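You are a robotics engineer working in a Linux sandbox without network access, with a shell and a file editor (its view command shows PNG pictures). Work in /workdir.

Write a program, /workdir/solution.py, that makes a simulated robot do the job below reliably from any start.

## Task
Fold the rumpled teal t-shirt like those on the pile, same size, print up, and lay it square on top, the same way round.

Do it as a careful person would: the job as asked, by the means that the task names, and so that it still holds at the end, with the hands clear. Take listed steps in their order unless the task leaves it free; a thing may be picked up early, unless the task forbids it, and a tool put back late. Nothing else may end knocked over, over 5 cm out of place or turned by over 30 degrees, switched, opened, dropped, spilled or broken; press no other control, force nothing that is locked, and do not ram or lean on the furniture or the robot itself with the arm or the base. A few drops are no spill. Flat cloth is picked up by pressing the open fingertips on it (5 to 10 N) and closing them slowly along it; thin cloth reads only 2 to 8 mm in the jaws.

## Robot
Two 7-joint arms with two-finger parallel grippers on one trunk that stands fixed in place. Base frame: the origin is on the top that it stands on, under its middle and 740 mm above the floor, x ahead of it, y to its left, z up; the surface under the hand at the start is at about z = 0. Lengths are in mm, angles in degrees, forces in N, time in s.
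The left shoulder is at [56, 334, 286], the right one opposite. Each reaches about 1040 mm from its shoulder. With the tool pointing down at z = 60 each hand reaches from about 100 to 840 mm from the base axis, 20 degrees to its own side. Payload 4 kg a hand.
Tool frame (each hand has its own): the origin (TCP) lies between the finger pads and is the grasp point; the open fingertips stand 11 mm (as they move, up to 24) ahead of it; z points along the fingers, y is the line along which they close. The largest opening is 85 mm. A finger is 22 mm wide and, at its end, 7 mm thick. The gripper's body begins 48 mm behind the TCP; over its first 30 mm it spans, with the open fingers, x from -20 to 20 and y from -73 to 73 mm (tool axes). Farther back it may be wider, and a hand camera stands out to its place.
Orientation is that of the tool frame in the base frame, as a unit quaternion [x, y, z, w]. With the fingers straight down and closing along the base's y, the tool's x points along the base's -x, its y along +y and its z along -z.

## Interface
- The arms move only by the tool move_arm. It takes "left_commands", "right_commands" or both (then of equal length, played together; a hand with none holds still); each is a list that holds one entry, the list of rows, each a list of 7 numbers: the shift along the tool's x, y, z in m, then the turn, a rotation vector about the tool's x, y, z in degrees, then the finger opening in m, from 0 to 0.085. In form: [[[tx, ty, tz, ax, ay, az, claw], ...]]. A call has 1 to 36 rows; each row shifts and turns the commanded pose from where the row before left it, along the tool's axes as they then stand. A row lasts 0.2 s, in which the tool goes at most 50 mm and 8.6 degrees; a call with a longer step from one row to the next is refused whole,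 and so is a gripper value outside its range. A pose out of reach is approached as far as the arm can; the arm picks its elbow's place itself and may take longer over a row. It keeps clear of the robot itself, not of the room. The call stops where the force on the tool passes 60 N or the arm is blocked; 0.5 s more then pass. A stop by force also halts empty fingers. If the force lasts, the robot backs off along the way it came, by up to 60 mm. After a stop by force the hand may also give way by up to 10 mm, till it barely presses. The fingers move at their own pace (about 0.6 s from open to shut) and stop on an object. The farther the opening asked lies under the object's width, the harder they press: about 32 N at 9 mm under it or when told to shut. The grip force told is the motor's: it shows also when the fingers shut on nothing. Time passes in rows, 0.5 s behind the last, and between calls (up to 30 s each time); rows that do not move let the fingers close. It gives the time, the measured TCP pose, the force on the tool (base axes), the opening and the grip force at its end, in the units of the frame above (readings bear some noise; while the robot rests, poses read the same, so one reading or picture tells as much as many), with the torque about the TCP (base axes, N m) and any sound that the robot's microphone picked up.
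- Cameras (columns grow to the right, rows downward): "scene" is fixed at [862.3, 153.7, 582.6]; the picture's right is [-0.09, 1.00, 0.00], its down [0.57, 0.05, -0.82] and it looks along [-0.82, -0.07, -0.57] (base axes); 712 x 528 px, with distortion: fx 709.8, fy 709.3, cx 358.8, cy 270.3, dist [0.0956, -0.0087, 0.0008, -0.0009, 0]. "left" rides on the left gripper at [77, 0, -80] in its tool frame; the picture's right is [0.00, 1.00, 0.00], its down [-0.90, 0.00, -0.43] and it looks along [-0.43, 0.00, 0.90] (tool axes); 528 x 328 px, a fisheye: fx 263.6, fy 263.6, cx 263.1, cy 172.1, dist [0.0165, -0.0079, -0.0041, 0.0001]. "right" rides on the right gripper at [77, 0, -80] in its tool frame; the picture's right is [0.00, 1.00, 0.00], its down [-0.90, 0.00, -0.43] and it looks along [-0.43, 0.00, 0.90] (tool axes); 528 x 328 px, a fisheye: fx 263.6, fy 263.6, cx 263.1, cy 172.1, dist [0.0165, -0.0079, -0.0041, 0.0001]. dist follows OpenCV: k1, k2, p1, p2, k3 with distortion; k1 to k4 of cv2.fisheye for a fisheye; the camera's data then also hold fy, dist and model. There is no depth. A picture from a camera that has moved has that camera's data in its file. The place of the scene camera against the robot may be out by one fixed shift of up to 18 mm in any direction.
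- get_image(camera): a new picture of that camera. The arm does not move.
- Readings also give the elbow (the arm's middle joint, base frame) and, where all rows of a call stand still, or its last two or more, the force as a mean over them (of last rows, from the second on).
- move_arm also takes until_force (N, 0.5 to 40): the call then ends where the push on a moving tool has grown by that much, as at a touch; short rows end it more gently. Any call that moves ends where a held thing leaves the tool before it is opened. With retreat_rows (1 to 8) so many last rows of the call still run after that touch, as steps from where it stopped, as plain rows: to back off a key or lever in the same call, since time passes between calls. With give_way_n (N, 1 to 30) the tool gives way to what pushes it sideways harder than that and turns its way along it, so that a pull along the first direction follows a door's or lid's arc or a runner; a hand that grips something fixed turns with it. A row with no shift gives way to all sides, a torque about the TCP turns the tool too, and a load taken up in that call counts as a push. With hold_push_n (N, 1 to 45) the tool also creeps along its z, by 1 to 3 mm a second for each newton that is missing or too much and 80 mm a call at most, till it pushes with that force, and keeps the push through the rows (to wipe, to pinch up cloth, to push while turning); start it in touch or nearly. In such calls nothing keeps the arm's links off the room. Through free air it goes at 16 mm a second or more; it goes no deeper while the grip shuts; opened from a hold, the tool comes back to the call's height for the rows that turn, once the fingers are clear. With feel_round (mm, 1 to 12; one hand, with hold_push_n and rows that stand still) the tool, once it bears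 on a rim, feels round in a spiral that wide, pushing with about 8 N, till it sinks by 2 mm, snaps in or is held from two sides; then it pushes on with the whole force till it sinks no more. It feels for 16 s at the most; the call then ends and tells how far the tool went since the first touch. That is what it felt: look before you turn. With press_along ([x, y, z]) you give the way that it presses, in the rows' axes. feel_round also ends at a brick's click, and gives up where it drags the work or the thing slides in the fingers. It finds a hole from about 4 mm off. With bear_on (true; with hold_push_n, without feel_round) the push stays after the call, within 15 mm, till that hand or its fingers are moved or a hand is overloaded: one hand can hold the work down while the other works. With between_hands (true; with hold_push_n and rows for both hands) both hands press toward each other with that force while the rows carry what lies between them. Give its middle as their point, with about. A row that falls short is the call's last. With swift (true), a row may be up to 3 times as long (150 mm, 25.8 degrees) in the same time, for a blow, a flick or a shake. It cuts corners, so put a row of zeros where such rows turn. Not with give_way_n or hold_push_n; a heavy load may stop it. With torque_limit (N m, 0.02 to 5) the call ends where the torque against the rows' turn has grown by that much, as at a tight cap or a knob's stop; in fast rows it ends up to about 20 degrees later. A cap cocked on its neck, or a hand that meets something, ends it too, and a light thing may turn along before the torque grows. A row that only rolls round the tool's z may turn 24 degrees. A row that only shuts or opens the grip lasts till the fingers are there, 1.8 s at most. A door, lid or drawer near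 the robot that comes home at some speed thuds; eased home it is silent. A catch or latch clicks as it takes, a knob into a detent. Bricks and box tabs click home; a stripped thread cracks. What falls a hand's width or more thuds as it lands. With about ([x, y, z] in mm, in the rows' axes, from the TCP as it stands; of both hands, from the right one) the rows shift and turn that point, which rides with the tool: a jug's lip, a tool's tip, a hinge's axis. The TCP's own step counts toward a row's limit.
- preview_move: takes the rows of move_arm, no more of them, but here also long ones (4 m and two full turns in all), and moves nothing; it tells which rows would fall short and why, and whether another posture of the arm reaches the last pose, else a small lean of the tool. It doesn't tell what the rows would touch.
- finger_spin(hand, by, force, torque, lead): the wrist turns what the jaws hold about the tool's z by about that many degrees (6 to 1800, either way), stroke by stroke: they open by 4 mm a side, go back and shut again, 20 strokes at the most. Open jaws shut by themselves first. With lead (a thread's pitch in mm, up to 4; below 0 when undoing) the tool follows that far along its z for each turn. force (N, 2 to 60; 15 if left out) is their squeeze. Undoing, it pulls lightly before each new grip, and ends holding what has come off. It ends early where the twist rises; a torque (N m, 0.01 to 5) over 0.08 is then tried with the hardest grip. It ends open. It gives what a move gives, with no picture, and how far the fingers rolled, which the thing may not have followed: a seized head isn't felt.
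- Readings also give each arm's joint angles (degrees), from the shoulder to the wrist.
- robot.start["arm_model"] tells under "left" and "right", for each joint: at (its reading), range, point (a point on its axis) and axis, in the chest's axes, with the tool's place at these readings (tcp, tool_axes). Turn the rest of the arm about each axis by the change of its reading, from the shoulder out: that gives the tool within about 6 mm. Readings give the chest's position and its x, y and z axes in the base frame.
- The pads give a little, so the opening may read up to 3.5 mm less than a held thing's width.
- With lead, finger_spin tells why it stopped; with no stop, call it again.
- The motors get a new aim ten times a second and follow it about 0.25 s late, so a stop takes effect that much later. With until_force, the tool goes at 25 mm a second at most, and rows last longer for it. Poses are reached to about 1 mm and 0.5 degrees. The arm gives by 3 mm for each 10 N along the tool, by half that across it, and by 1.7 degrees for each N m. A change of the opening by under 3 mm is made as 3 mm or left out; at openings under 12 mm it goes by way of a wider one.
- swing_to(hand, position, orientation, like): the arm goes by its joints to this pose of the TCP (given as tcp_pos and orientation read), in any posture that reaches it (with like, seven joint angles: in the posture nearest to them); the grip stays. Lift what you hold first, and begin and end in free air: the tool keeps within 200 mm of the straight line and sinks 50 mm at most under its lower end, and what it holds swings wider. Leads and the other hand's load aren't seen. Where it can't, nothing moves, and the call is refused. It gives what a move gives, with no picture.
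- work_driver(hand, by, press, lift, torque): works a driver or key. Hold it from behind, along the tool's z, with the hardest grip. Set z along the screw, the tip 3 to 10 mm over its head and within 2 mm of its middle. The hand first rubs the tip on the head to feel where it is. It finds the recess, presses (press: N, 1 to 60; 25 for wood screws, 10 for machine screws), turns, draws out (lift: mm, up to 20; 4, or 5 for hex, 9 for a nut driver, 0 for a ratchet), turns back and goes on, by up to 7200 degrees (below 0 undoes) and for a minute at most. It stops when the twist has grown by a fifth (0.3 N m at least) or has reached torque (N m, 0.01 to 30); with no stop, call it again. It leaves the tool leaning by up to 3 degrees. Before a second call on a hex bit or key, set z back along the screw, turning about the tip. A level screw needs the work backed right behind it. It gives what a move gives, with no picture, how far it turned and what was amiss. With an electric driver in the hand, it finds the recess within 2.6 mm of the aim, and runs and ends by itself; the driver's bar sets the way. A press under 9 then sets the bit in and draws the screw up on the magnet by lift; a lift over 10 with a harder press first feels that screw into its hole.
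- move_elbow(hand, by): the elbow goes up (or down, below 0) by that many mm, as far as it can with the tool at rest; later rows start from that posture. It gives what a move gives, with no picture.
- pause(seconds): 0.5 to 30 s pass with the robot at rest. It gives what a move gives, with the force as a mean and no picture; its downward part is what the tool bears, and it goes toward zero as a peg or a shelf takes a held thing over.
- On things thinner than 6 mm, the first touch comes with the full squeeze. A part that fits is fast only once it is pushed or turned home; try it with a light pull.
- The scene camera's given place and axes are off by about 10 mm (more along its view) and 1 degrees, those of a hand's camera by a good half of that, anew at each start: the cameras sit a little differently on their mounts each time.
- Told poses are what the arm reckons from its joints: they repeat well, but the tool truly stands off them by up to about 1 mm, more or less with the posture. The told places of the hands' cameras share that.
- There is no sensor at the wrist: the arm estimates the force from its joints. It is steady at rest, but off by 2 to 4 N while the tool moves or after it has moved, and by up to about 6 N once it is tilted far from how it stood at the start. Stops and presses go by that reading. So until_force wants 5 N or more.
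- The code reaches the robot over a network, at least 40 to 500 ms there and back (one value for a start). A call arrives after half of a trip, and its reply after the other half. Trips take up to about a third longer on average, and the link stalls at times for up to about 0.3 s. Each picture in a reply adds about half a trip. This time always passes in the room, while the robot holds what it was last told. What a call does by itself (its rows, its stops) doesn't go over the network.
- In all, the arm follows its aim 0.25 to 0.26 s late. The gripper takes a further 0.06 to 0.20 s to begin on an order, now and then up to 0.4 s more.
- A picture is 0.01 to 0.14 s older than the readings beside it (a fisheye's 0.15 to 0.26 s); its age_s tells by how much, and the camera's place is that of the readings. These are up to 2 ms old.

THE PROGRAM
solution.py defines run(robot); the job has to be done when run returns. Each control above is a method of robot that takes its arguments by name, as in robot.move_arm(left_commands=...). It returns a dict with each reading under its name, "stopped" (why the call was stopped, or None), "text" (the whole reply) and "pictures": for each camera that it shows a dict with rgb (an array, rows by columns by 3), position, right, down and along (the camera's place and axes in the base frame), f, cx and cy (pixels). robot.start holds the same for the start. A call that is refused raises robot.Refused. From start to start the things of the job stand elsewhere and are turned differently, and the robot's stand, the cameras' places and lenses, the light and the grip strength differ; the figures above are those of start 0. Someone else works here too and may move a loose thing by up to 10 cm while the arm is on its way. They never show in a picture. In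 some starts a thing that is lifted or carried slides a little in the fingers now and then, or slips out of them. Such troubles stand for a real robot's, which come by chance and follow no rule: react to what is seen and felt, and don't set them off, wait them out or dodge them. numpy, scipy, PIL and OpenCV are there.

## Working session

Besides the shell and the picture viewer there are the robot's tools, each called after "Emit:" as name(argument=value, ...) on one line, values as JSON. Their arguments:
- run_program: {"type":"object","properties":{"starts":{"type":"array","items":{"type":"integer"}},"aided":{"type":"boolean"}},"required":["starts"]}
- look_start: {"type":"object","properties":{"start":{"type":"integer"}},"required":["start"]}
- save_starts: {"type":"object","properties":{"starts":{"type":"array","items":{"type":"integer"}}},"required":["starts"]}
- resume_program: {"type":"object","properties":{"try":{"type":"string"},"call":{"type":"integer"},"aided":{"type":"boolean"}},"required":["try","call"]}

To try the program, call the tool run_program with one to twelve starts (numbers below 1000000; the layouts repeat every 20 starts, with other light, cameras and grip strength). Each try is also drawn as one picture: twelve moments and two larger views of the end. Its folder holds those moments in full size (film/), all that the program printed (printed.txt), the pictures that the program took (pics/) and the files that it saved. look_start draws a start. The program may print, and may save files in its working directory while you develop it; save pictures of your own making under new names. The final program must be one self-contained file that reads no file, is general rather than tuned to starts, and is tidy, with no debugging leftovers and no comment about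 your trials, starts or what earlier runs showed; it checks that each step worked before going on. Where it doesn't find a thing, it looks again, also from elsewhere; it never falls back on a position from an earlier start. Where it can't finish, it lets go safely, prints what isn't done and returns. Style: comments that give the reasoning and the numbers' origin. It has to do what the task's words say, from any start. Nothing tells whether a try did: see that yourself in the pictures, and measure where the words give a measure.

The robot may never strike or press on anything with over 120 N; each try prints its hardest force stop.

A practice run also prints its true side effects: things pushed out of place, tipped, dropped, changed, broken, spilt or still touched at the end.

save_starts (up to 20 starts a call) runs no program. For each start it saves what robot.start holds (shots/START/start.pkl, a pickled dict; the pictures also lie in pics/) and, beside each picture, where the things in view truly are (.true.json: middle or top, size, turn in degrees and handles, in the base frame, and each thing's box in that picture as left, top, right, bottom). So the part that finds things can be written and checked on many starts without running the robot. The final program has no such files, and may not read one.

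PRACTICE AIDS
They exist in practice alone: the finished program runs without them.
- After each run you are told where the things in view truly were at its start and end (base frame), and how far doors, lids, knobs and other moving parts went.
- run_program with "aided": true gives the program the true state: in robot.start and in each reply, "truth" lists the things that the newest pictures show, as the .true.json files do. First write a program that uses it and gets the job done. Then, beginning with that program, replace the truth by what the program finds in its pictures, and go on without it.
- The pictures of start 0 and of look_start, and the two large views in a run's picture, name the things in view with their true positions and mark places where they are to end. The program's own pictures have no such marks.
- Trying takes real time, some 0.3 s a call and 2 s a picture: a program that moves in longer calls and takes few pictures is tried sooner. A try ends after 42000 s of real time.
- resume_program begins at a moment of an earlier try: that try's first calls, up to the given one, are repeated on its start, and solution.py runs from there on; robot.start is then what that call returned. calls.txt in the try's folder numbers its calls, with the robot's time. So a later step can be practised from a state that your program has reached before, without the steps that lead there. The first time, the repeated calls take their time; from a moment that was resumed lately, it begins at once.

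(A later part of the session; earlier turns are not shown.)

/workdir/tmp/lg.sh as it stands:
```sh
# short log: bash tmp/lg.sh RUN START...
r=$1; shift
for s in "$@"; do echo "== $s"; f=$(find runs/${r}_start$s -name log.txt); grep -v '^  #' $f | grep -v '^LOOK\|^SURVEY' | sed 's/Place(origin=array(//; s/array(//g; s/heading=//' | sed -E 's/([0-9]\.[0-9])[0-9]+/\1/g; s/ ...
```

```bash
cd /workdir; cat src/f_hands.py src/g_ways.py src/h_sites.py
```

```text
# ---------------------------------------------------------------- looking and handling

class Worker:
    """The robot with its eyes and hands, and what it knows of the table."""

    def __init__(self, robot):
        self.robot, self.arms = robot, Arms(robot)
        self.mounts = {h: np.zeros(6) for h in HANDS}
        self.table = None
        # Where the fingers last let go of the cloth, and how many pinches in a row have come up empty.
        self.released, self.misses = np.zeros((0, 2)), 0

    def photos(self, poses):
        # The last rows stand still, as a fisheye's picture is up to 0.26 s old.
        self.arms.play({h: [pose, pose] for h, pose in poses.items()})
        return [View(h, self.robot.get_image(camera=h)["pictures"][h], self.mounts[h]) for h in poses]

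    def look(self, target, height=600.0):
        """Four views of the target, so that fingers and arms hide no part of it in all of them."""
        views = []
        for poses in (viewpoints(target, self.table, height), viewpoints(target, self.table, height - 40, turn=45.0, apart=130.0)):
            if self.arms.swing(poses):
                views += self.photos(poses)
        if not views:
            raise Trouble("the cameras can't be brought over the table")
        return views

    def ready(self, plan):
        """Go to where the plan begins. False if the arms can't get there, or can't follow it from there."""
        return (self.arms.swing({**PARKED, **{h: way[0] for h, way in plan.poses.items()}})
                and self.arms.can_play({h: way[1:] for h, way in plan.poses.items()}))

    def handle(self, plan, pin=False, turn_back=False, least=0.8):
        """Pinch the cloth, take it along the plan's ways, and let go of it. least: what the jaws must then read;
        empty they read 0, with a single fold of this cloth about 2 mm. If it slips from one hand,
        the other lays it down all the same, or with turn_back where it came from."""
        arms, ways = self.arms, plan.ways
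        self.pinch(plan, least)
        self.released = np.array([grip.way[-1, :2] for grip in plan.grips.values()])
        grip = next(iter(plan.grips.values()))
        reached, last = 0, len(grip.way) - 1
        for stop in ([grip.rest] if grip.rest else []) + [last]:
            done = arms.play({h: way[reached + 1:stop + 1] for h, way in ways.items()})
            if not done or min(map(arms.width, ways)) < 0.8:
                reached = min(range(reached, stop + 1), key=lambda k: sum(norm(way[k].p - arms.aim[h].p) for h, way in ways.items()))
                if max(map(arms.width, ways)) > 0.8:
                    rest = range(reached, 0, -1) if turn_back else range(min(reached + 1, last), last + 1)
                    arms.play({h: [way[k] for k in rest or [1]] for h, way in ways.items()})
                self.drop(ways)
                raise Trouble("the cloth slipped on the way" if done or arms.now["stopped"] else "an arm fell short on the way")
            reached = stop
        self.let_go(plan, pin)

    def drop(self, hands):
        """Open the jaws where they are, and rise."""
        aim = self.arms.aim
        self.arms.play({h: [aim[h].moved(0, 40.0), aim[h].moved(UP * excess(HOVER + 25 - aim[h].p[2]), 40.0)] for h in hands})

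    def shun(self, plan, hands):
        self.table.shunned += [(h, plan.grips[h].way[0, :2]) for h in hands]

    def come_down(self, plan, ways):
        """Sink to 45 mm over the first of these poses, and then go through them, pressing on what is there."""
        if not (self.arms.play({h: [plan.poses[h][0].moved(0, way[0].gap), way[0].moved(UP * 45)] for h, way in ways.items()})
                and self.arms.play({h: [way[0].moved(UP * 10), *way] for h, way in ways.items()}, pressing=True)):
            self.shun(plan, [h for h in ways if h + " hand" in self.arms.now["text"]] or ways)
            self.drop(ways)
            raise Missed("a hand did not get down to the cloth")

    def pinch(self, plan, least):
        # The inner finger stays where it is put down and pins the cloth, while the outer one sweeps the edge up to it.
        # Aiming 1 mm into the table presses with 5 to 8 N, as the arm gives by 3 mm for 10 N.
        depth, ways = 0.6 + 0.6 * min(self.misses, 2), {}
        for h, grip in plan.grips.items():
            gaps = grip.gap * np.array([1, 1, 0.8, 0.6, 0.4, 0.2, 0, 0, 0])
            ways[h] = [plan.ways[h][0].opened(gap, toward(grip.out[0])).moved(UP * (np.sin(np.radians(grip.cant)) * gap / 2 - depth)) for gap in gaps]
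        self.misses += 1
        self.come_down(plan, ways)
        empty = [h for h in ways if self.arms.width(h) < least]
        if empty:
            self.shun(plan, empty if self.misses > 2 else [])
            self.drop(ways)
            raise Missed("a pinch came up short")
        self.misses = 0

    def let_go(self, plan, pin):
        """Open with the trailing finger at rest, so that the held edge unrolls forward, stroke it flat, and rise.
        With pin, that finger first comes down on the cloth and keeps it from springing back."""
        arms, ways = self.arms, {}
        if pin:
            arms.touch_down(plan.ways, 16.0)
        for h, grip in plan.grips.items():
            on = grip.onward()
            opening = [arms.aim[h].opened(gap, on).moved(-on * lag) for gap, lag in [(12.0, 3), (grip.gap * 0.7, 2), (grip.gap, 0)]]
            stroke = [plan.ways[h][-1].opened(grip.gap, on).moved(on * s + UP * z) for s, z in [(0, 0), (grip.wipe, 0), (grip.wipe, 35)]]
            ways[h] = opening + stroke + [plan.poses[h][-1].moved(0, grip.gap)]
        if not arms.play(ways):
            self.drop(ways)

    def rub(self, plan):
        """Press the shut fingertips on the cloth, slide them along their ways, and rise."""
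        self.come_down(plan, {h: [way[0]] * 2 for h, way in plan.ways.items()})
        self.arms.play({h: way[1:] + way[-1:] * 2 for h, way in plan.ways.items()}, pace=10.0, pressing=True)
        if not self.arms.play({h: [self.arms.aim[h].moved(UP * 30), poses[-1]] for h, poses in plan.poses.items()}):
            self.drop(plan.ways)


# ---------------------------------------------------------------- the ways of the fingertips

def fold_grips(picks, ends, height, **how):
    """An edge goes over on an arc that is flatter than a half circle, so that it doesn't pull on the fold."""
    angle, grips = np.linspace(0, np.pi, 11), []
    for pick, end in zip(picks, ends):
        xy = pick + (end - pick) * ((1 - np.cos(angle)) / 2)[:, None]
        z = 0.375 * norm(end - pick) * np.sin(angle) + height * np.minimum(1, angle / 1.2)
        grips.append(Grip(at(xy, z), np.full(len(angle), bearing(pick - end)), **how))
    return either_hand(grips)


def rub_grips(starts, ends, heights):
    """Shut fingertips slide in straight lines. How deep they aim sets how hard they press."""
    out = np.full(5, bearing(starts[0] - starts[1]))
    return either_hand([Grip(at(np.linspace(start, end, 5), z), out + 90, 45.0, gap=0.0, wipe=0.0) for start, end, z in zip(starts, ends, heights)])


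def clear_of_columns(xy):
    """The nearest place where an arm can hold its hand high: not over its own column."""
    for foot in FOOT.values():
        xy = xy + unit(xy - foot) * excess(300 - norm(xy - foot))
    return xy


def lay_grips(bites, middle, ends, travel, hang, drag, base=0.0, floor=0.0, height=10.0, slack=15.0, **how):
    """Peel the cloth off the table till it hangs free, and lay it down again while travelling on, so that it
    trails out flat behind the hands. bites: (place, bearing of the edge); middle: of the cloth as it lies;
    ends: where the fingertips let go; hang: the cloth's length below them; drag: how far its end is to slide;
    base and floor: the levels from which it is taken and on which it is laid."""
    picks, ends, way = np.array([bite[0] for bite in bites]), np.array(ends), toward(travel)
    first, last = picks.mean(0), ends.mean(0)
    # A hand that ends farther on has more cloth under it, and rides higher by as much.
    lead = (ends - last) @ way
    top, start = hang + max(base, floor) + 25, last - way * (hang + drag)
    peak = first + unit(middle - first) * min(norm(middle - first), 0.5 * hang)
    peak = clear_of_columns(peak + unit(start - peak) * min(norm(start - peak), 40))
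    peel = np.array([(0, 0, 0), (0.15, 0.28, 0), (0.45, 0.58, 0.1), (0.8, 0.85, 0.3), (1, 1, 0.5)])
    # The cloth is paid out straight down as the hands go on.
    down = np.array([(0.08, 0.9), (0.3, 0.72), (0.55, 0.5), (0.78, 0.28), (0.93, 0.12), (1, 0)])
    across = clear_of_columns(np.maximum((peak + start) / 2, (220, -np.inf)))
    centre = np.vstack([at(first + (peak - first) * peel[:, :1], base + (top - base) * peel[:, 1]), at([across, start], top),
                        at(start + (last - start) * down[:, :1], floor + height + (hang - height) * down[:, 1])])
    turned = np.concatenate([peel[:, 2], [0.8], np.ones(7)])
    raised = np.concatenate([peel[:, 1], np.ones(8)])
    landed = np.concatenate([np.zeros(7), np.pi / 2 * down[:, 0] ** 2])
    tilt = at(np.sin(landed)[:, None] * way, np.cos(landed) * raised)
    choices = []
    for hands in itertools.permutations(HANDS, len(bites)):
        if len(bites) == 1:
            turn, half, line = wrap(travel - bites[0][1], 180) * turned, np.zeros(len(turned)), 0.0
        else:
            # The line from the right hand to the left one turns the way round on which the arms don't cross.
            before, after = (SIDE[hands[0]] * (pair[0] - pair[1]) for pair in (picks, ends - lead[:, None] * way))
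            line = 90 + wrap(bearing(before) - 90)
            turn = (90 + wrap(bearing(after) - 90) - line) * turned
            half = (norm(before) + (norm(after) - norm(before)) * turned) / 2
        choices.append({h: Grip(centre + at(SIDE[h] * half[:, None] * toward(line + turn), 0.0) + ahead * tilt, out + turn, slack, rest=6, **how)
                        for h, (_, out), ahead in zip(hands, bites, lead)})
    return choices


def mirror(point, a, b):
    across = left_of(unit(b - a))
    return point - 2 * ((point - a) @ across) * across


def strokes(cloth, ridge, across):
    """Ways to pull a ridge flat, best first: one hand pins the cloth on one side of it, and the other draws the edge on its far side
    outward. A pleat holds up to 40 mm of cloth; once it is out, the lighter finger slides."""
    outward = bearing(ridge - cloth.middle)
    options = []
    for way in across + np.array([0, 20, -20, 180, 200, 160]):
        ahead, behind = (cloth.run(ridge, s * toward(way)) - 22 for s in (1, -1))
        behind = min(behind, max(100, 220 - ahead))
        if ahead > 0 and behind > 20 and ahead + behind > 150:
            points = ridge + np.outer([ahead, -behind, ahead + 45, -behind], toward(way))
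            # Strokes that fan out from the middle gather no cloth between them.
            options.append((ahead + abs(wrap(way - across, 180)) + abs(wrap(way - outward)), rub_grips(points[:2], points[2:], (0.5, -3.0))))
    return [choices for _, choices in sorted(options, key=lambda option: option[0])]


def slides(outline, place, site):
    """Ways to draw a flat shape from one place to another by two spots on its leading side, best first."""
    points, normals = trace(outline, 20.0)
    spots = points - 28 * normals
    spots = spots[spatial.distance.cdist(spots, points).min(1) > 24]
    starts, ends = place.world(spots), site.world(spots)
    way = unit((ends - starts).mean(0))
    for fan in (0.7, 0.35, 1.5):
        pair = [np.argmax(starts @ (way + s * fan * left_of(way))) for s in (1, -1)]
        if norm(starts[pair[0]] - starts[pair[1]]) > 125:
            yield rub_grips(starts[pair], ends[pair], (0.5, 0.5))


class Pattern:
    """The folds that bring the flat shirt to the size of those on the pile, in the shirt's own frame."""
    # The two hands hold the strip this far from its middle, where the flaps are.
    SPREAD = np.array([67.0, -67.0])

    def __init__(self, pile):
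        # A fold takes up some 4 mm of the cloth on either side of it. The hem end is a little narrower, so that it hides under the chest.
        self.half_top, self.half_hem = pile.width / 2 + 3, pile.width / 2 - 1
        # Where along the shirt the hem comes to lie: the thick cross fold takes up 8 mm. It must stay short of the shoulders.
        self.hem = min(2 * (LENGTH - pile.length - 8), 400.0)
        self.length = LENGTH - self.hem / 2 - 14

    def crease(self, side):
        return np.array([0, side * self.half_hem]), np.array([LENGTH, side * self.half_top])

    def outline(self, sides):
        """The outline with these sides folded in."""
        points = trace(OUTLINE, 4.0)[0]
        for side in sides:
            points = points[side * points[:, 1] < np.interp(points[:, 0], (0, LENGTH), (self.half_hem, self.half_top))]
        return points

    def side_picks(self, side):
        return (np.array([SLEEVE_TIP, HEM_CORNER]) + SIDE_INSETS) * (1, side)

    def side_fold(self, place, side, picks):
        return fold_grips(picks, [place.world(mirror(place.local(pick), *self.crease(side))) for pick in picks], 13.0)

    def hem_fold(self, place, edges=(0, 0)):
        """edges: how far along the strip begins, at the two places where it is held."""
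        return fold_grips(place.world(np.column_stack([np.asarray(edges) + INSET, self.SPREAD])),
                          place.world(np.column_stack([np.full(2, self.hem - INSET), self.SPREAD])), 22.0, gap=36.0, wipe=0.0)

    def packet(self, place):
        return Box(place.world((LENGTH - self.length / 2, 0)), place.heading, self.length, 2 * self.half_top - 6, 20.0)

    def carry(self, packet, pile, misses=0):
        """The packet is taken by its fold, which leaves the collar uncreased. Trailed onto the pile from beyond its collar end,
        it comes to lie print up."""
        # The inner plies turn back short of the outer one. A deep pinch clamps them too, so that no flap opens while it hangs.
        inset = 38.0 + 4 * min(misses, 2)
        local, gap = np.column_stack([np.full(2, inset - packet.length / 2), self.SPREAD]), inset + 20
        # Bent the other way at the release, the fold ends some 10 mm nearer to the fingers than it began.
        ends = pile.world(local * (1, -1) - (10, 0))
        # The inner finger stands on 12 mm of cloth, and the outer one has to reach the table.
        return lay_grips([(pick, packet.heading + 180) for pick in packet.world(local)], packet.world((-packet.length / 4, 0)), ends,
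                         pile.heading + 180, hang=packet.length - inset, drag=50.0, floor=pile.top, height=20.0, slack=8.0,
                         gap=gap, wipe=0.0, cant=np.degrees(12.0 / gap))


# ---------------------------------------------------------------- where to work

def rank_places(table, needs, pairs, curtain, surcharge, apart):
    """Places for a piece of work, best first. needs: (points, room wanted round them, overhang allowed);
    pairs: ways of two hands at table height; curtain: points over which the cloth hangs. All in the place's own frame.
    apart: by how many mm, or a third as many degrees, the places differ at least."""
    spots = table.grid.xy[::4, ::4].reshape(-1, 2)
    spots = spots[(table.room(spots) > 0) & (norm(spots) < 900)]
    found = []
    for heading in range(0, 360, 6):
        place = Place(spots[:, None], float(heading))
        # Room that is short counts much; more of it than is needed still counts a little.
        short = np.concatenate([room - table.room(place.world(points), overhang) for points, room, overhang in needs]
                               + [0.5 * (50 - table.from_robot[table.cells(place.world(curtain))])], -1)
        cost = 6 * excess(short.max(-1)) + 2 * excess(short).sum(-1) + 0.5 * excess(short + 40).max(-1)
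        cost += surcharge(place)
        keep = np.argsort(cost)[:250]
        place, cost = Place(spots[keep, None], float(heading)), cost[keep]
        for a, b in pairs:
            a, b = place.world(a), place.world(b)
            cost += np.minimum(pair_awkwardness(a, b).max(-1), pair_awkwardness(b, a).max(-1))
        found += [(c, Place(spot, float(heading))) for c, spot in zip(cost, spots[keep])]
    tried = []
    for cost, place in sorted(found, key=lambda entry: entry[0]):
        if not any(norm(place.origin - t.origin) < apart and abs(wrap(place.heading - t.heading)) < apart / 3 for t in tried):
            tried.append(place)
            yield cost, place


def fold_sites(table, pattern, done, surcharge, apart, laid_by=0):
    """Where the hands may reach all that is left to fold once these sides are done. laid_by: the side by which the shirt is brought there."""
    sides = [s for s in (1, -1) if s not in done]
    pairs = [[np.array([pick, mirror(pick, *pattern.crease(s))]) for pick in pattern.side_picks(s)] for s in sides]
    pairs.append([np.array([(along, across) for along in (INSET, pattern.hem / 2, pattern.hem)]) for across in pattern.SPREAD])
    # The outer finger comes down beside each edge that is pinched, and must find the table there.
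    beside = [(-15, across) for across in pattern.SPREAD]
    beside += [(corner + (0, 15)) * (1, s) for corner in (SLEEVE_TIP, HEM_CORNER) for s in sides]
    needs = [(trace(pattern.outline(done), 45.0)[0], 8, 20), (np.array([(80, 0), (195, 0), (310, 0)]), 100, 20), (np.array(beside), 15, 0)]
    curtain = np.array([(-30, 310), (100, 310), (230, 310), (360, 310)]) * (1, -laid_by)
    if laid_by:
        needs.append((np.array([SLEEVE_TIP + (-30, 45), SLEEVE_TIP + (-90, 20), HEM_CORNER + (-25, 50)]) * (1, -laid_by), 5, 100))
    # The packet turns over on its way to the pile; beyond that, the wrists can't turn it far.
    return rank_places(table, needs, pairs, curtain if laid_by else curtain[1:3],
                       lambda place: surcharge(place) + 2 * excess(abs(wrap(place.heading - table.pile.heading - 180)) - 70), apart)


def site_cost(site, done, table, pattern):
    """How hard the folds that are left and the carry would be for a shirt lying there; infinite if none of them can come next."""
    def cost(choices):
        return min((plan.cost for plan in plan_moves(choices, table)), default=np.inf)

    sides = [cost(pattern.side_fold(site, s, site.world(pattern.side_picks(s)))) for s in (1, -1) if s not in done]
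    if sides and min(sides) == np.inf:
        return np.inf
    last = cost(pattern.hem_fold(site))
    if last < np.inf:
        last += cost(pattern.carry(pattern.packet(site), table.pile))
    # A later step that is out of reach takes one more slide.
    return np.minimum([*sides, last], 50.0).sum() if sides else last


def lanes(table, middle):
    """Where to draw the shirt out by one corner, which ends at the place's origin, so that both its ends can be pinched."""
    line = np.column_stack([np.arange(-500, 1, 50.0), np.zeros(11)])
    needs = [(line[2:-1], 85, 30), (np.array([(10, 0), (-420, 0), (-500, 0)]), 50, 0), (np.array([(-560, 0)]), 20, 60)]
    return rank_places(table, needs, [(line[-1:], line[:3])], [(-560, 0)],
                       lambda place: 0.03 * norm(place.world([(-580, 0)])[:, 0] - middle) + 0.1 * norm(place.world([(-250, 0)])[:, 0] - (350, 0)), 90.0)


def spreads(table, a, b):
    """Where to lay the shirt down by two far ends, so that either end can be pinched together with the far corner."""
    half = np.array([(15, 0), (15, 80), (15, 165), (15, 250), (-100, 230), (-200, 180), (-280, 130), (-290, 40)], float)
    needs = [(np.vstack([half, half * (1, -1)]), 15, 0), (np.array([(-120, -100), (-120, 0), (-120, 100)]), 100, 0),
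             (np.array([(-330, -130), (-330, 0), (-330, 130)]), 5, 60)]
    pairs = [([(0, 220)], [(0, -220)])] + [([(0, 220 * s)], [(-260, 110 * s)]) for s in (1, -1)]
    return rank_places(table, needs, pairs, [(-330, -130), (-330, 0), (-330, 130)],
                       lambda place: 0.4 * abs(wrap(place.heading + 90 - bearing(a - b), 180)), 60.0)
```

```bash
cd /workdir; cat src/dev.py dev/hook.py; cat tmp/ed.py tmp/mk.sh tmp/sm.sh tmp/t15.py; ls
```

```text
import time as _time, json as _json, re as _re
_T0 = _time.time()
_print = print
def print(*a):
    with open('log.txt', 'a') as f: _print(*a, file=f)
class Spy:
    """Development wrapper that logs every call."""
    def __init__(s, robot):
        s._r = robot; s.start = robot.start; s.Refused = robot.Refused; s.n = 0; s.truth = None; s.pile = None
        s._truth(robot.start)
    def _truth(s, st):
        for t in st.get('truth') or []:
            if t['name'] == 'toddler t-shirt': s.truth = t
            if t['name'].startswith('folded') and t['centre'][2] > 45: s.pile = t
    def __getattr__(s, name):
        f = getattr(s._r, name)
        def call(**kw):
            try:
                st = f(**kw)
            except s.Refused as e:
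                print('   REFUSED', name, e); raise
            s.n += 1; s._truth(st)
            extra = [l for l in st['text'].split('\n') if not l.startswith(('left_', 'right_', 'time_s', 'chest', 'pictures', 'stops so far')) and 'joints allow a turn' not in l]
            if 'left_tcp_pos' in st and name != 'preview_move':
                out = f"  #{s.n} {name} t={st['time_s']} real={_time.time()-_T0:.0f}"
                for h in ('left', 'right'):
                    if h + '_commands' in kw or kw.get('hand') == h:
                        out += f" | {h[0]} {np.round(st[h+'_tcp_pos']).astype(int).tolist()} F{np.round(st[h+'_force']).astype(int).tolist()} w{st[h+'_gripper_width']}/{st[h+'_gripper_force']:.0f} q{np.round(st[h+'_joint angles']).astype(int).tolist()}".replace(', ', ',')
                print(out, *extra)
            elif name == 'get_image':
                t = s.truth
                print(f"  #{s.n} image {kw['camera']}", '' if not t else _json.dumps({k: t[k] for k in ('own_corners', 'neck', 'lies_open', 'top_z')}).replace('.0,', ',').replace('.0]', ']').replace(' ', ''))
            else:
                print(f"  #{s.n} {name}", *extra)
            return st
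        return call
import pickle as _pickle, traceback as _tb
np.set_printoptions(precision=1,suppress=True,legacy='1.25')
_run=run; _find=Job.find; _handle=Worker.handle; _survey=Job.survey; _stack=Job.stack; _N=[0]
def _north(im): return np.ascontiguousarray(np.swapaxes(im,0,1)[::-1,::-1])
def _ortho(views,g,z):
    ims=[]
    for v in views:
        rgb,sh=v.flatten(g,z); rgb[~sh]=np.nan; ims.append(rgb)
    import warnings
    with warnings.catch_warnings():
        warnings.simplefilter('ignore'); im=np.nan_to_num(np.nanmedian(ims,0))
    return im[...,::-1].astype(np.uint8).copy()
def find(self,*a,**k):
    c=_find(self,*a,**k); _N[0]+=1; g=Grid.round(c.middle,330,1.5)
    im=_ortho(c.sight.views,g,4)
    cv2.imwrite(f'o{_N[0]:02d}.png',_north(im))
    _pickle.dump(dict(low=c.grid.low,mask=np.packbits(c.mask),ink=np.packbits(c.sight.ink&c.mask),shape=c.mask.shape,middle=c.middle,truth=self.robot.truth,call=self.robot.n),open(f'o{_N[0]:02d}.pkl','wb'))
    print('LOOK',_N[0],'call',self.robot.n,'middle',c.middle)
    return c
def handle(self,plan,*a,**k):
    import sys
    print('HANDLE',sys._getframe(1).f_code.co_name,'call',self.robot.n,round(plan.cost,1),round(plan.fault,1),{h:(g.way[0,:2].round().tolist(),g.way[-1].round().tolist()) for h,g in plan.grips.items()})
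    return _handle(self,plan,*a,**k)
def survey(self):
    _survey(self); print('SURVEY',self.table.pile,self.where,self.mounts)
    _pickle.dump(dict(mounts=self.mounts,pile=vars(self.table.pile)),open('survey.pkl','wb'))
_check=Job.check; _C=[0]
def check(self):
    try: return _check(self)
    finally:
        _C[0]+=1; topview(self,self.final,str(_C[0])); _pickle.dump([(v.hand,v.picture) for v in self.final],open(f'final{_C[0]}.pkl','wb'))
        t=self.robot.truth; L=self.table.pile.local
        if t: print('TRUTH neck',L(t['neck']).round(),t['neck'][2],'corners',L(t['own_corners']).round().astype(int).tolist(),t['top_z'])
_rub=Worker.rub
def rub(self,plan):
    import sys
    print('HANDLE',{'open_up':'stroke'}.get(sys._getframe(2).f_code.co_name,sys._getframe(2).f_code.co_name),'call',self.robot.n,round(plan.cost,1),round(plan.fault,1),{h:(g.way[0,:2].round().tolist(),g.way[-1].round().tolist()) for h,g in plan.grips.items()})
    return _rub(self,plan)
def oblique(self,tag='',n=1):
    # side views of the finished pile, for the record only
    c=self.table.pile.origin; ims=[]; used=[]
    for rel in (0,180,90,-90,30,-30,60,-60,150,-150,120,-120):
      for h in HANDS:
       for dist,z in ((270,230.),(230,250.)):
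        b=wrap(self.table.pile.heading+180+rel); lean=toward(b)*68; ax=tool_axes(b,lean); p=at(c-toward(b)*dist,z)-ax@np.array([77.,0,-80])
        pose=Pose(p,b,lean,85.)
        if len(used)<n and all(abs(wrap(rel-u))>50 for u in used) and pose.posture(h).faults(self.table).max()<3 and pose.posture(h).clash(PARKED[OTHER[h]].posture(OTHER[h]))<1 and pose.moved(UP*170).posture(h).faults(self.table).max()<3 and self.arms.swing({**PARKED,h:pose.moved(UP*170)}):
            v=self.photos({h:pose})[0]; self.arms.play({h:[pose.moved(UP*170)]}); u,w,_=v.pixels(at(c,60.)); M=np.array([[1,0,140-u],[0,1,80-w]],float)*2.2
            im=cv2.warpAffine(v.picture['rgb'][...,::-1].copy(),M,(616,356),flags=cv2.INTER_CUBIC); cv2.putText(im,f'{rel}',(3,16),0,0.55,(0,255,255),2); ims.append(im); used.append(rel)
    if ims: cv2.imwrite(f'side{tag}.png',np.hstack(ims))
def topview(self,views,tag=''):
    pl=self.table.pile; g=Grid((-160,-140),(160,140),0.9); g0=Grid((-160,-140),(160,140),0.9); g.xy=pl.world(g0.xy); ims=[]
    for v in views[:2]:
        im=v.flatten(g,pl.top+18)[0][...,::-1].astype(np.uint8).copy()
        cv2.polylines(im,[g0.cell([(114.5,94.5),(-114.5,94.5),(-114.5,-94.5),(114.5,-94.5)]).astype(np.int32)],True,(0,0,255),1); ims.append(_north(im))
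    cv2.imwrite(f'top{tag}.png',np.hstack(ims))
Worker.rub=rub; Job.find=find; Worker.handle=handle; Job.survey=survey; Job.check=check
def run(robot):
    try: _run(Spy(robot))
    except Exception: print(_tb.format_exc()); raise
def sub(f,a,b):
    f='/workdir/src/'+f if '/' not in f else f
    t=open(f).read(); assert t.count(a)==1,(f,a,t.count(a)); open(f,'w').write(t.replace(a,b))
def cut(f,a,b,new):
    f='/workdir/src/'+f if '/' not in f else f
    t=open(f).read(); i=t.index(a); j=t.index(b,i) if b else len(t); open(f,'w').write(t[:i]+new+t[j:])
cat src/[a-y]_*.py src/dev.py "$@" > solution.py; date
# one line per look: bash tmp/sm.sh RUN START...
r=$1; shift
W=230 bash /workdir/tmp/lg.sh $r "$@" | grep -v '^PILE' | sed -E 's/^fit ([0-9]+) .*stray ([0-9]+) missing ([0-9]+) (.*) (True|False) area ([0-9]*)[0-9]{3} len ([0-9]+)[.0-9]* ridges ?(.*)/fit \1 s\2 m\3 \4 \5 A\6 L\7 R\8/; s/^fit (-?[0-9]{1,3}) s[0-9]+ m[0-9]{5} .* (True|False) (A[0-9]+ L[0-9]+) R[0-9]*$/f\1/; s/ \[\[.*\]\] False A[0-9]+ L[0-9]+//; s/ \[\[.*\]\] True A[0-9]+ L[0-9]+/ UP/; s/^HANDLE ([a-z_]*) call ([0-9]*) .*/>\1@\2/; s/^fold (\[.*\]) ([0-9]+) .*stray/fold\1 \2 s/; s/packet Box.*length=([0-9]+)[.0-9]*, width=([0-9]+).*/packet \1x\2/; s/, /,/g; s/ +/ /g; s/ missing / m/; s/ REFUSED swing_to.*/refused/; s/^TRUTH.*corners/T/' | tr '\n' ' ' | sed 's/ ==/\n==/g; s/\(refused \)\+/ref /g'; echo
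# tables for all layouts, with sites
import sys; sys.path.insert(0,'/workdir/tmp')
from load import *; import time
from multiprocessing import Pool
S=source(); np.set_printoptions(precision=0,suppress=True,legacy='1.25')
M=pickle.load(open('/workdir/tmp/mounts.pkl','rb')); P=pickle.load(open('/workdir/tmp/piles.pkl','rb'))
def mk(i):
    j=S.Job.__new__(S.Job); j.mounts=M[i]['mounts']; j.table=S.Table([S.View(p[0],p[1],j.mounts[p[0]]) for p in hand_pics(survey_dir(i))])
    j.table.mark(S.Box(**P[i])); j.pattern=S.Pattern(j.table.pile); j.sites={}; j.released=np.zeros((0,2)); j.misses=0; return j
def one(i):
    j=mk(i); T=j.table; g=T.grid; im=np.dstack([(T.room(g.xy)>0)*120]*3).astype(np.uint8); im[T.from_fixtures<0]=(255,0,0); out=f'{i}'; t=time.time()
    for side,col in ((1,(0,255,0)),(-1,(0,128,255))):
        ss=j.rated(S.fold_sites(T,j.pattern,[],lambda p:0.,45.,side),[]); out+=f' | {len(ss)}'
        for c,site in ss[:1]:
            cv2.polylines(im,[g.cell(site.world(S.OUTLINE)).astype(np.int32)],True,col,1); out+=f' {c:.0f} {site.origin} {site.heading:.0f} {j.sites[(*site.origin,site.heading)]:.0f}'
    c,p=next(S.spreads(T,np.array([0,1.]),np.zeros(2))); cv2.polylines(im,[g.cell(p.world([(0,220),(0,-220),(-290,0)])).astype(np.int32)],True,(255,255,0),1); out+=f' | spread {c:.0f}'
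    c,p=next(S.lanes(T,np.array([350,0.]))); cv2.polylines(im,[g.cell(p.world([(-30,15),(0,0),(-480,0)])).astype(np.int32)],False,(255,0,255),1); out+=f' lane {c:.0f} t {time.time()-t:.0f}'
    im=north(im[110:490,160:450]); cv2.putText(im,str(i),(5,35),0,1.0,(0,255,255),2); return im,out
if __name__=='__main__':
    R=Pool(2).map(one,[int(a) for a in sys.argv[1:]] or range(20),1); print('\n'.join(r[1] for r in R)); ims=[r[0] for r in R]
    while len(ims)%5: ims.append(ims[0]*0)
    cv2.imwrite('/workdir/tmp/a.png',np.vstack([np.hstack(ims[r:r+5]) for r in range(0,len(ims),5)]))
dev
old
pics
runs
shots
solution.py
src
start0
tmp
```

```bash
cd /workdir; ls runs | tail -15; bash tmp/sm.sh 022 22 20 21 | cut -c1-7000; cat dev/common.py dev/x2.py
```

```text
019_start1
020_start1
021_start1
022_start20
022_start21
022_start22
022_start23
022_start25
022_start26
022_start28
022_start29
022_start30
022_start33
022_start34
022_start36
== 22 f265 >draw_out@40 f329 >spread@58 f619 >draw_out@76 f493 >spread@94 f827 >lay_flat@112 fit 1354 s288 m0 R11400 >stroke@130 fit 1368 s124 m0 R8292 >stroke@147 fit 1304 s360 m0 R736 >fold@164 fold[1] 1075 s 248 m128 >fold@181 fold[1,-1] 1061 s 68 m0 >fold@198 packet 221x185 ref the hands can't carry the folded shirt to the pile f315 >draw_out@246 f312 >draw_out@264 f334 >spread@282 f382 >draw_out@300 f293 >spread@318 f582 >draw_out@336 f295 >spread@354 f650 >lay_flat@372 fit 1076 s420 m1428 R29376 >lay_flat@390 fit 1164 s4 m2076 UP R26816 >lay_flat@408 fit 923 s0 m9256 R33272 >lay_flat@426 fit 1213 s0 m752 R26452 >stroke@444 fit 805 s728 m2380 R >stroke@461 fit 1169 s0 m716 R24732 >lay_flat@478 fit 1205 s0 m924 R28032 >stroke@496 fit 1058 s0 m3544 R29980 >lay_flat@513 fit 1310 s48 m72 R29624 >stroke@531 fit 1073 s0 m860 R23172 >stroke@548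 fit 1224 s0 m500 R26144 >stroke@565 fit 930 s716 m1772 R21588 >stroke@582 fit 1294 s0 m236 R22340 >stroke@599 fit 1177 s0 m1224 R14796 >lay_flat@616 fit 1296 s0 m328 R23344 >stroke@634 fit 1235 s0 m184 R14008 >stroke@651 fit 1309 s0 m24 R12444 >stroke@668 fit 1273 s120 m292 R15620 >stroke@685 fit 1191 s36 m140 R4596 >fold@702 fold[-1] 1182 s 0 m4 >slide@719 fold[-1] 1172 s 0 m64 >fold@736 fold[-1,1] 1095 s 0 m0 >fold@753 packet 223x186 >stack@781 CHECK 82 0.9 [15.2 22. 5. 7.6] 0.8 -4.6 [-27.3 2.9] T [[84,94],[66,-48],[34,35],[54,-3]] 95 the shirt does not lie square on the pile the shirt is not to be seen on the table >take_off@840 f256 >draw_out@858 f249 >spread@876 f807 >lay_flat@894 fit 1249 s0 m324 UP R20584 >lay_flat@912 f983 >lay_flat@930 f883 >lay_flat@948 f924 >lay_flat@966 fit 933 s4 m6816 UP R25100 >lay_flat@984 fit 1363 s0 m148 R31788 >stroke@1002 fit 1107 s136 m1340 R15636 >stroke@1019 fit 977 s244 m1572 R17128 >stroke@1036 fit 1125 s0 m1092 R13988 >stroke@1053 fit 1017 s32 m2044 R11744 >stroke@1070 fit 935 s364 m3388 R6956 >lay_flat@1087 fit 1271 s0 m164 R22660 >stroke@1105 fit 1122 s352 m396 R10908 >stroke@1122 fit 1185 s24 m472 R13368 >stroke@1139 fit 950 s1620 m1720 R8864 >stroke@1156 fit 1100 s0 m1072 R16840 >stroke@1173 fit 967 s656 m2392 R8900 >lay_flat@1190 fit 1230 s0 m332 R16160 >stroke@1208 fit 1000 s980 m1636 R9024 >stroke@1225 fit 993 s88 m7292 R21108 >lay_flat@1242 fit 1080 s24 m5860 UP R23380 >lay_flat@1260 fit 1208 s648 m220 R25168 >stroke@1278 fit 1202 s0 m844 R27492 >stroke@1295 fit 1034 s280 m848 R25500 >stroke@1312 fit 1309 s24 m132 R27164 >stroke@1329 fit 1157 s80 m704 R19528 >stroke@1346 fit 1126 s0 m1224 R18360 >lay_flat@1363 the shirt would not lie flat fit 1358 s216 m0 R23684 >stroke@1381 fit 1118 s76 m148 R14240 >stroke@1398 fit 1163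 s52 m1036 R26088 >stroke@1415 fit 1325 s8 m128 R18208 >stroke@1432 fit 1225 s52 m332 R23128 >stroke@1449 fit 1165 s0 m528 R16480 >lay_flat@1466 fit 1376 s0 m0 R23936 >stroke@1484 fit 1109 s120 m1536 R14060 >stroke@1501 fit 1253 s0 m568 R16580 >stroke@1518 fit 1042 s92 m2624 R12588 >lay_flat@1535 fit 1386 s0 m88 R18388 >stroke@1553 fit 1293 s0 m92 R12808 >stroke@1570 fit 1309 s0 m4 R13472 >stroke@1587 fit 1242 s0 m108 R11540 >stroke@1604 fit 1287 s0 m64 R9364 >stroke@1621 fit 1228 s88 m240 R11216 >lay_flat@1638 fit 1165 s4 m1424 R25352 >stroke@1656 fit 1018 s64 m1072 R9608 >stroke@1673 fit 1216 s0 m1252 R14440 >stroke@1690 fit 1124 s0 m1812 R9444 >stroke@1707 fit 1172 s0 m804 R9844 >stroke@1724 fit 1066 s128 m2296 R8332 >lay_flat@1741 fit 1177 s0 m2172 R20260 >stroke@1759 f860 >lay_flat@1776 fit 1209 s0 m6476 UP R12612 >lay_flat@1794 fit 1436 s0 m0 R24376 >stroke@1812 fit 1172 s112 m424 R22156 >stroke@1829 fit 1384 s4 m16 R18756 >stroke@1846 f340 >draw_out@1863 f338 >spread@1881 the shirt would not lie flat f430 >draw_out@1899 f236 >spread@1917 f818 >lay_flat@1935 fit 1194 s0 m852 R24776 >lay_flat@1953 fit 1317 s384 m4 R10744 >stroke@1971 fit 1331 s60 m0 R10812 >stroke@1988 fit 1379 s20 m0 R5112 >stroke@2005 fit 1196 s112 m380 R6696 >stroke@2022 fit 1232 s44 m140 R6716 >stroke@2039 fit 1148 s160 m36 R3320 >fold@2056 fold[1] 1068 s 104 m24 >fold@2073 fold[1,-1] 1095 s 0 m0 >fold@2090 packet 232x198 the hands can't carry the folded shirt to the pile f343 >draw_out@2134 f247 >draw_out@2152 f259 >spread@2170 f481 >draw_out@2188 f335 >spread@2206 f801 >lay_flat@2224 fit 1147 s88 m596 R19984 >lay_flat@2242 fit 1180 s448 m1176 R21024 >stroke@2260 fit 1323 s316 m0 R11448 >stroke@2277 fit 1277 s40 m0 R4200 >fold@2294 fold[1] 1196 s 0 m0 >fold@2311 fold[1,-1] 1058 s 0 m0 >fold@2328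 packet 232x190 ref the hands can't carry the folded shirt to the pile f366 >draw_out@2375 f269 >draw_out@2393 f289 >spread@2411 f741 >draw_out@2429 f289 >spread@2447 f776 >lay_flat@2465 fit 1360 s0 m0 R8352 >stroke@2483 fit 1356 s0 m0 R6796 >stroke@2500 fit 1387 s0 m0 R6316 >stroke@2517 fit 1322 s0 m64 R9048 >stroke@2534 fit 1343 s0 m28 R7580 >stroke@2551 fit 961 s84 m2328 R14352 >lay_flat@2568 fit 1221 s472 m164 R4012 >stroke@2586 fit 857 s300 m8516 R >lay_flat@2603 fit 1188 s8 m120 UP R10276 >lay_flat@2621 fit 1073 s0 m11528 R25888 >lay_flat@2639 f946 >lay_flat@2657 f834 >lay_flat@2675 f702 >draw_out@2693 f343 >draw_out@2711 f272 >spread@2729 f464 >draw_out@2747 f443 >draw_out@2765 f319 >spread@2783 f397 >lay_flat@2801 f788 >lay_flat@2819 fit 1287 s1072 m0 UP R8768 >lay_flat@2837 fit 1079 s212 m6612 R13492 >stroke@2855 fit 1130 s0 m2852 R11836 >stroke@2872 fit 973 s204 m7024 R18128 >stroke@2889 the shirt would not lie flat Not done: the shirt is not folded and stacked
== 20 f259 >draw_out@40 f328 >spread@58 f517 >lay_flat@76 fit 1315 s48 m0 UP R4232 >lay_flat@94 fit 1313 s4 m892 R10748 >stroke@112 fit 1301 s0 m468 R6080 >stroke@129 fit 1165 s0 m1316 R14976 >stroke@146 fit 1190 s0 m1268 R4124 >fold@163 fold[1] 1012 s 0 m1392 >fold@180 fold[1,-1] 1057 s 8 m168 ref >fold@198 packet 222x192 >stack@226 CHECK 86 0.9 [10.4 9.4 10.5 23.8] 0.8 -5.4 [-28.1 -7.9] T [[68,97],[68,-83],[43,13],[19,-46]] 94 the shirt does not lie square on the pile the shirt is not to be seen on the table >take_off@285 f250 >draw_out@303 f229 >spread@321 a pinch came up short f239 >spread@337 f435 >lay_flat@355 f604 >draw_out@373 f333 >spread@391 f710 >draw_out@409 f242 >spread@427 f622 >lay_flat@445 fit 949 s72 m5008 R14808 >lay_flat@463 fit 1042 s0 m3656 R12048 >lay_flat@481 fit 1255 s0 m300 R5252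 >stroke@499 fit 1217 s0 m764 R11344 >stroke@516 fit 1191 s0 m932 R6372 >stroke@533 fit 1306 s0 m184 R4052 >fold@550 fold[1] 1080 s 0 m616 >fold@567 fold[1,-1] 1022 s 0 m432 ref >fold@588 packet 227x201 >stack@616 CHECK 86 0.9 [ 8.9 13.4 15.7 22.4] 0.8 5.4 [-29.1 3.1] T [[55,68],[50,-119],[52,12],[23,-29]] 96 the shirt does not lie square on the pile the shirt is not to be seen on the table >take_off@675 f271 >draw_out@693 f299 >spread@711 f441 >draw_out@729 f545 >spread@747 f754 >lay_flat@765 fit 1142 s364 m1788 R8816 >stroke@783 fit 1168 s72 m60 R7632 >stroke@800 fit 1205 s184 m152 R3932 >fold@817 fold[1] 1086 s 52 m440 >fold@834 fold[1,-1] 991 s 0 m888 >fold@851 packet 221x192 >stack@879 a pinch came up short packet 219x192 >stack@895 CHECK 86 0.9 [18.5 15.3 0.8 18.5] 0.8 -5.5 [-28.7 -2.7] T [[100,87],[72,-100],[47,11],[58,-28]] 96
== 21 f264 >draw_out@40 f351 >spread@58 f735 >draw_out@76 f358 >lay_flat@94 f726 >lay_flat@112 f848 >lay_flat@130 fit 1303 s16 m272 R5268 >stroke@148 fit 1318 s0 m140 R824 >fold@165 fold[1] 1245 s 0 m0 >fold@182 fold[1,-1] 1020 s 0 m204 >fold@199 packet 220x181 >stack@227 a pinch came up short ref packet 218x184 >stack@243 CHECK 90 0.9 [17.1 2.1 7.5 10.3] 0.8 -5.8 [-22.6 8.8] T [[121,58],[43,-83],[37,41],[13,-54]] 101 
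import glob as _glob, os as _os, json as _json2
def _pic(f):
    p=_json2.load(open(f[:-4]+'.json')); p={k:(np.array(v) if isinstance(v,list) else v) for k,v in p.items()}
    p['rgb']=cv2.imread(f)[...,::-1].copy(); return p
def restore(job,d):
    d='/workdir/runs/'+d; sv=_pickle.load(open(d+'/survey.pkl','rb'))
    for h in HANDS: job.mounts[h][:]=sv['mounts'][h]
    fs=[f for f in sorted(_glob.glob(d+'/pics/*.png'),key=lambda f:int(_os.path.basename(f).split('_')[0])) if 'scene' not in f and '000_' not in f][:10]
    job.table=Table([View(f.split('_')[-1][:-4],_pic(f),job.mounts[f.split('_')[-1][:-4]]) for f in fs]); job.table.mark(Box(**sv['pile'])); job.pattern=Pattern(job.table.pile); job.sites={}
    _pickle.dump(sv,open('survey.pkl','wb'))
def report(job):
    cloth=job.find(); fit=cloth.fit(OUTLINE)[0]
    print('fit',round(fit.score),fit.place,'stray',fit.stray,'missing',fit.missing,'ridges',fit.ridges(),'hem',[round(fit.end(a,-1)) for a in (120,0,-120)],'top',[round(fit.end(a,1)-np.interp(abs(a),HALF_OUTLINE[:3:-1,1],HALF_OUTLINE[:3:-1,0])) for a in (180,120,60,0,-60,-120,-180)])
    return fit
def hemmed(robot,hem):
    job=Job(Spy(robot)); restore(job,'018_start1'); job.table.mark(Box(np.array([535.3,290.4]),127.,223.,181.8,56.)); pattern=job.pattern=Pattern(job.table.pile)
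    pattern.hem=hem; pattern.length=LENGTH-hem/2-4
    place=Place(np.array([497.8,131.6]),220.5)
    job.handle(job.begin(pattern.hem_fold(place, [1,1]), 6.0), pin=True, least=1.5)
    job.where = pattern.packet(place).origin
    local = place.local(job.find(10.0).edge)
    low, high = np.percentile(local, (4, 96), axis=0)
    packet = Box(place.world((low + high) / 2), place.heading, *(high - low), 20.0)
    print('packet', packet, local.min(0), local.max(0), 'hem', pattern.hem)
    return job,place,packet
def shot(job,tag,n=1):
    ps=viewpoints(job.table.pile.origin,job.table,440.,turn=45.,apart=130.); job.arms.swing(ps); v=job.photos(ps); topview(job,v,tag); _pickle.dump([(w.hand,w.picture) for w in v],open(f'final{tag}.pkl','wb'))
    t=job.robot.truth; L=job.table.pile.local
    print('TRUTH',tag,'neck',L(t['neck']),t['neck'][2],'corners',L(t['own_corners']).round().tolist(),t['top_z'],'pile',job.robot.pile['centre'],job.robot.pile['yaw']); oblique(job,tag,n)
def pressrub(job,starts,ends,heights):
    plan=job.begin(rub_grips(np.array(starts),np.array(ends),heights)); job.rub(plan)
def carry_c(job,packet,inset=38.,SP=66.,drag=50.,shift=10.,pics=True,**kw):
    pile=job.table.pile; arms=job.arms
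    local = np.column_stack([np.full(2, inset - packet.length / 2), (SP,-SP)]); gap=inset+20
    plan=job.begin(lay_grips([(pick, packet.heading + 180) for pick in packet.world(local)], packet.world((-0.25 * packet.length, 0)),
                         pile.world(local * (1, -1)-(shift,0)), pile.heading + 180, hang=packet.length - inset, drag=drag, floor=pile.top,
                         height=20.0, slack=8.0, gap=gap, wipe=0.0, cant=np.degrees(12.0 / gap),**kw),10.)
    job.pinch(plan,2.0); ways=plan.ways
    print('nods',{h:[round(np.degrees(p.axes()[2,0])) for p in w] for h,w in ways.items()})
    def snap():
        if pics:
            for c in ('scene','left','right'): job.robot.get_image(camera=c)
    arms.play({h:w[1:7] for h,w in ways.items()}); snap(); arms.play({h:w[7:10] for h,w in ways.items()}); snap(); arms.play({h:w[10:] for h,w in ways.items()})
    arms.touch_down(ways,16.); on=plan.grips['left'].onward()
    arms.play({h:[arms.aim[h].opened(g,on) for g in (12,25,40,55,55)]+[arms.aim[h].opened(55,on).moved(UP*z) for z in (30,120)] for h in ways})
def run(robot):
  try:
    job,place,packet=hemmed(robot,382.)
    carry_c(job,packet); shot(job,'a')
  except Trouble as t: print(t)
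  except Exception: print(_tb.format_exc()); raise
```

```bash
cd /workdir; cat tmp/om.py; grep -n "^LOOK\|^fit\|^HANDLE" runs/022_start22/log.txt | sed -E 's/^[0-9]+://' | awk '/^LOOK/{printf "\n%s %s", $2, $4} /^fit/{printf " fit %s R%s", $2, $NF} /^HANDLE/{printf " %s", $2}' | grep lay_flat | head -40 | tr '\n' ';'
```

```text
# montage of the looks: python3 tmp/om.py RUN SIZE start[:a-b] ...
import sys,glob,cv2,numpy as np
run=sys.argv[1]; size=int(sys.argv[2]); ims=[]; rows=[]
cols=max(1,1900//size)
for a in sys.argv[3:]:
    s,_,rg=a.partition(':'); fs=sorted(glob.glob(f'/workdir/runs/{run}_start{s}/o[0-9][0-9].png'))
    if rg:
        want=set()
        for part in rg.split(','):
            lo,_,hi=part.partition('-'); want|=set(range(int(lo),int(hi or lo)+1))
        fs=[f for f in fs if int(f[-6:-4]) in want]
    for f in fs:
        im=cv2.resize(cv2.imread(f),(size,size),interpolation=cv2.INTER_AREA if size<440 else cv2.INTER_CUBIC); cv2.putText(im,f'{s}:{f[-6:-4]}',(3,16),0,0.55,(0,255,255),2); ims.append(im)
cols=min(cols,len(ims))
while len(ims)%cols: ims.append(np.zeros_like(ims[0]))
cv2.imwrite('/workdir/tmp/a.png',np.vstack([np.hstack(ims[i:i+cols]) for i in range(0,len(ims),cols)]))
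5 109 fit 827 Rridges lay_flat;19 369 fit 650 Rridges lay_flat;20 387 fit 1076 R29376.0 lay_flat;21 405 fit 1164 R26816.0 lay_flat;22 423 fit 923 R33272.0 lay_flat;25 475 fit 1169 R24732.0 lay_flat;27 510 fit 1058 R29980.0 lay_flat;33 613 fit 1177 R14796.0 lay_flat;45 891 fit 807 Rridges lay_flat;46 909 fit 1249 R20584.0 lay_flat;47 927 fit 983 R25420.0 lay_flat;48 945 fit 883 Rridges lay_flat;49 963 fit 924 R24712.0 lay_flat;50 981 fit 933 R25100.0 lay_flat;56 1084 fit 935 R6956.0 lay_flat;62 1187 fit 967 R8900.0 lay_flat;65 1239 fit 993 R21108.0 lay_flat;66 1257 fit 1080 R23380.0 lay_flat;72 1360 fit 1126 R18360.0 lay_flat;78 1463 fit 1165 R16480.0 lay_flat;82 1532 fit 1042 R12588.0 lay_flat;88 1635 fit 1228 R11216.0 lay_flat;94 1738 fit 1066 R8332.0 lay_flat;96 1773 fit 860 Rridges lay_flat;97 1791 fit 1209 R12612.0 lay_flat;105 1932 fit 818 Rridges lay_flat;106 1950 fit 1194 R24776.0 lay_flat;121 2221 fit 801 Rridges lay_flat;122 2239 fit 1147 R19984.0 lay_flat;134 2462 fit 776 Rridges lay_flat;140 2565 fit 961 R14352.0 lay_flat;142 2600 fit 857 Rridges lay_flat;143 2618 fit 1188 R10276.0 lay_flat;144 2636 fit 1073 R25888.0 lay_flat;145 2654 fit 946 R23428.0 lay_flat;146 2672 fit 834 Rridges lay_flat;153 2798 fit 397 Rridges lay_flat;154 2816 fit 788 Rridges lay_flat;155 2834 fit 1287 R8768.0 lay_flat;
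```

```bash
cd /workdir; python3 tmp/om.py 022 380 22:6,20,21,23,26,28,34,46,51,57; grep "^HANDLE lay_flat" runs/022_start22/log.txt | head -14 | cut -c1-170; grep SURVEY runs/022_start22/log.txt | cut -c1-200
```

```text
HANDLE lay_flat call 112 5.4 0.4 {'left': ([401.0, -71.0], [47.0, -163.0, 10.0]), 'right': ([77.0, -135.0], [201.0, -429.0, 10.0])}
HANDLE lay_flat call 372 2.0 0.1 {'left': ([191.0, -48.0], [47.0, -163.0, 10.0]), 'right': ([439.0, -260.0], [201.0, -429.0, 10.0])}
HANDLE lay_flat call 390 2.2 0.2 {'left': ([472.0, -102.0], [47.0, -163.0, 10.0]), 'right': ([448.0, -370.0], [201.0, -429.0, 10.0])}
HANDLE lay_flat call 408 3.4 0.2 {'left': ([492.0, -88.0], [47.0, -163.0, 10.0]), 'right': ([458.0, -350.0], [201.0, -429.0, 10.0])}
HANDLE lay_flat call 426 9.1 1.1 {'left': ([56.0, -164.0], [47.0, -163.0, 10.0]), 'right': ([210.0, -444.0], [201.0, -429.0, 10.0])}
HANDLE lay_flat call 478 9.5 1.1 {'left': ([57.0, -149.0], [47.0, -163.0, 10.0]), 'right': ([223.0, -421.0], [201.0, -429.0, 10.0])}
HANDLE lay_flat call 513 11.9 2.1 {'left': ([44.0, -190.0], [47.0, -163.0, 10.0]), 'right': ([182.0, -450.0], [201.0, -429.0, 10.0])}
HANDLE lay_flat call 616 7.4 0.5 {'left': ([75.0, -160.0], [47.0, -163.0, 10.0]), 'right': ([247.0, -418.0], [201.0, -429.0, 10.0])}
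HANDLE lay_flat call 894 3.3 0.2 {'left': ([57.0, -142.0], [47.0, -163.0, 10.0]), 'right': ([341.0, -68.0], [201.0, -429.0, 10.0])}
HANDLE lay_flat call 912 2.2 0.1 {'left': ([482.0, -94.0], [47.0, -163.0, 10.0]), 'right': ([458.0, -396.0], [201.0, -429.0, 10.0])}
HANDLE lay_flat call 930 16.1 3.9 {'left': ([40.0, -172.0], [27.0, -118.0, 10.0]), 'right': ([204.0, -428.0], [152.0, -399.0, 10.0])}
HANDLE lay_flat call 948 12.2 0.6 {'left': ([16.0, -98.0], [47.0, -163.0, 10.0]), 'right': ([136.0, -398.0], [201.0, -429.0, 10.0])}
HANDLE lay_flat call 966 3.5 0.2 {'left': ([460.0, -66.0], [47.0, -163.0, 10.0]), 'right': ([444.0, -368.0], [201.0, -429.0, 10.0])}
HANDLE lay_flat call 984 3.7 0.2 {'left': ([484.0, -84.0], [47.0, -163.0, 10.0]), 'right': ([454.0, -358.0], [201.0, -429.0, 10.0])}
SURVEY Box(origin=array([364.7, 131. ]), heading=152.6501235961914, length=223.4173583984375, width=186.3419189453125, top=56.0) [ 376.4 -256.5] {'left': array([ -1.3,  -0.9, -12.6,  -0.1,   0.7,  -0.
```

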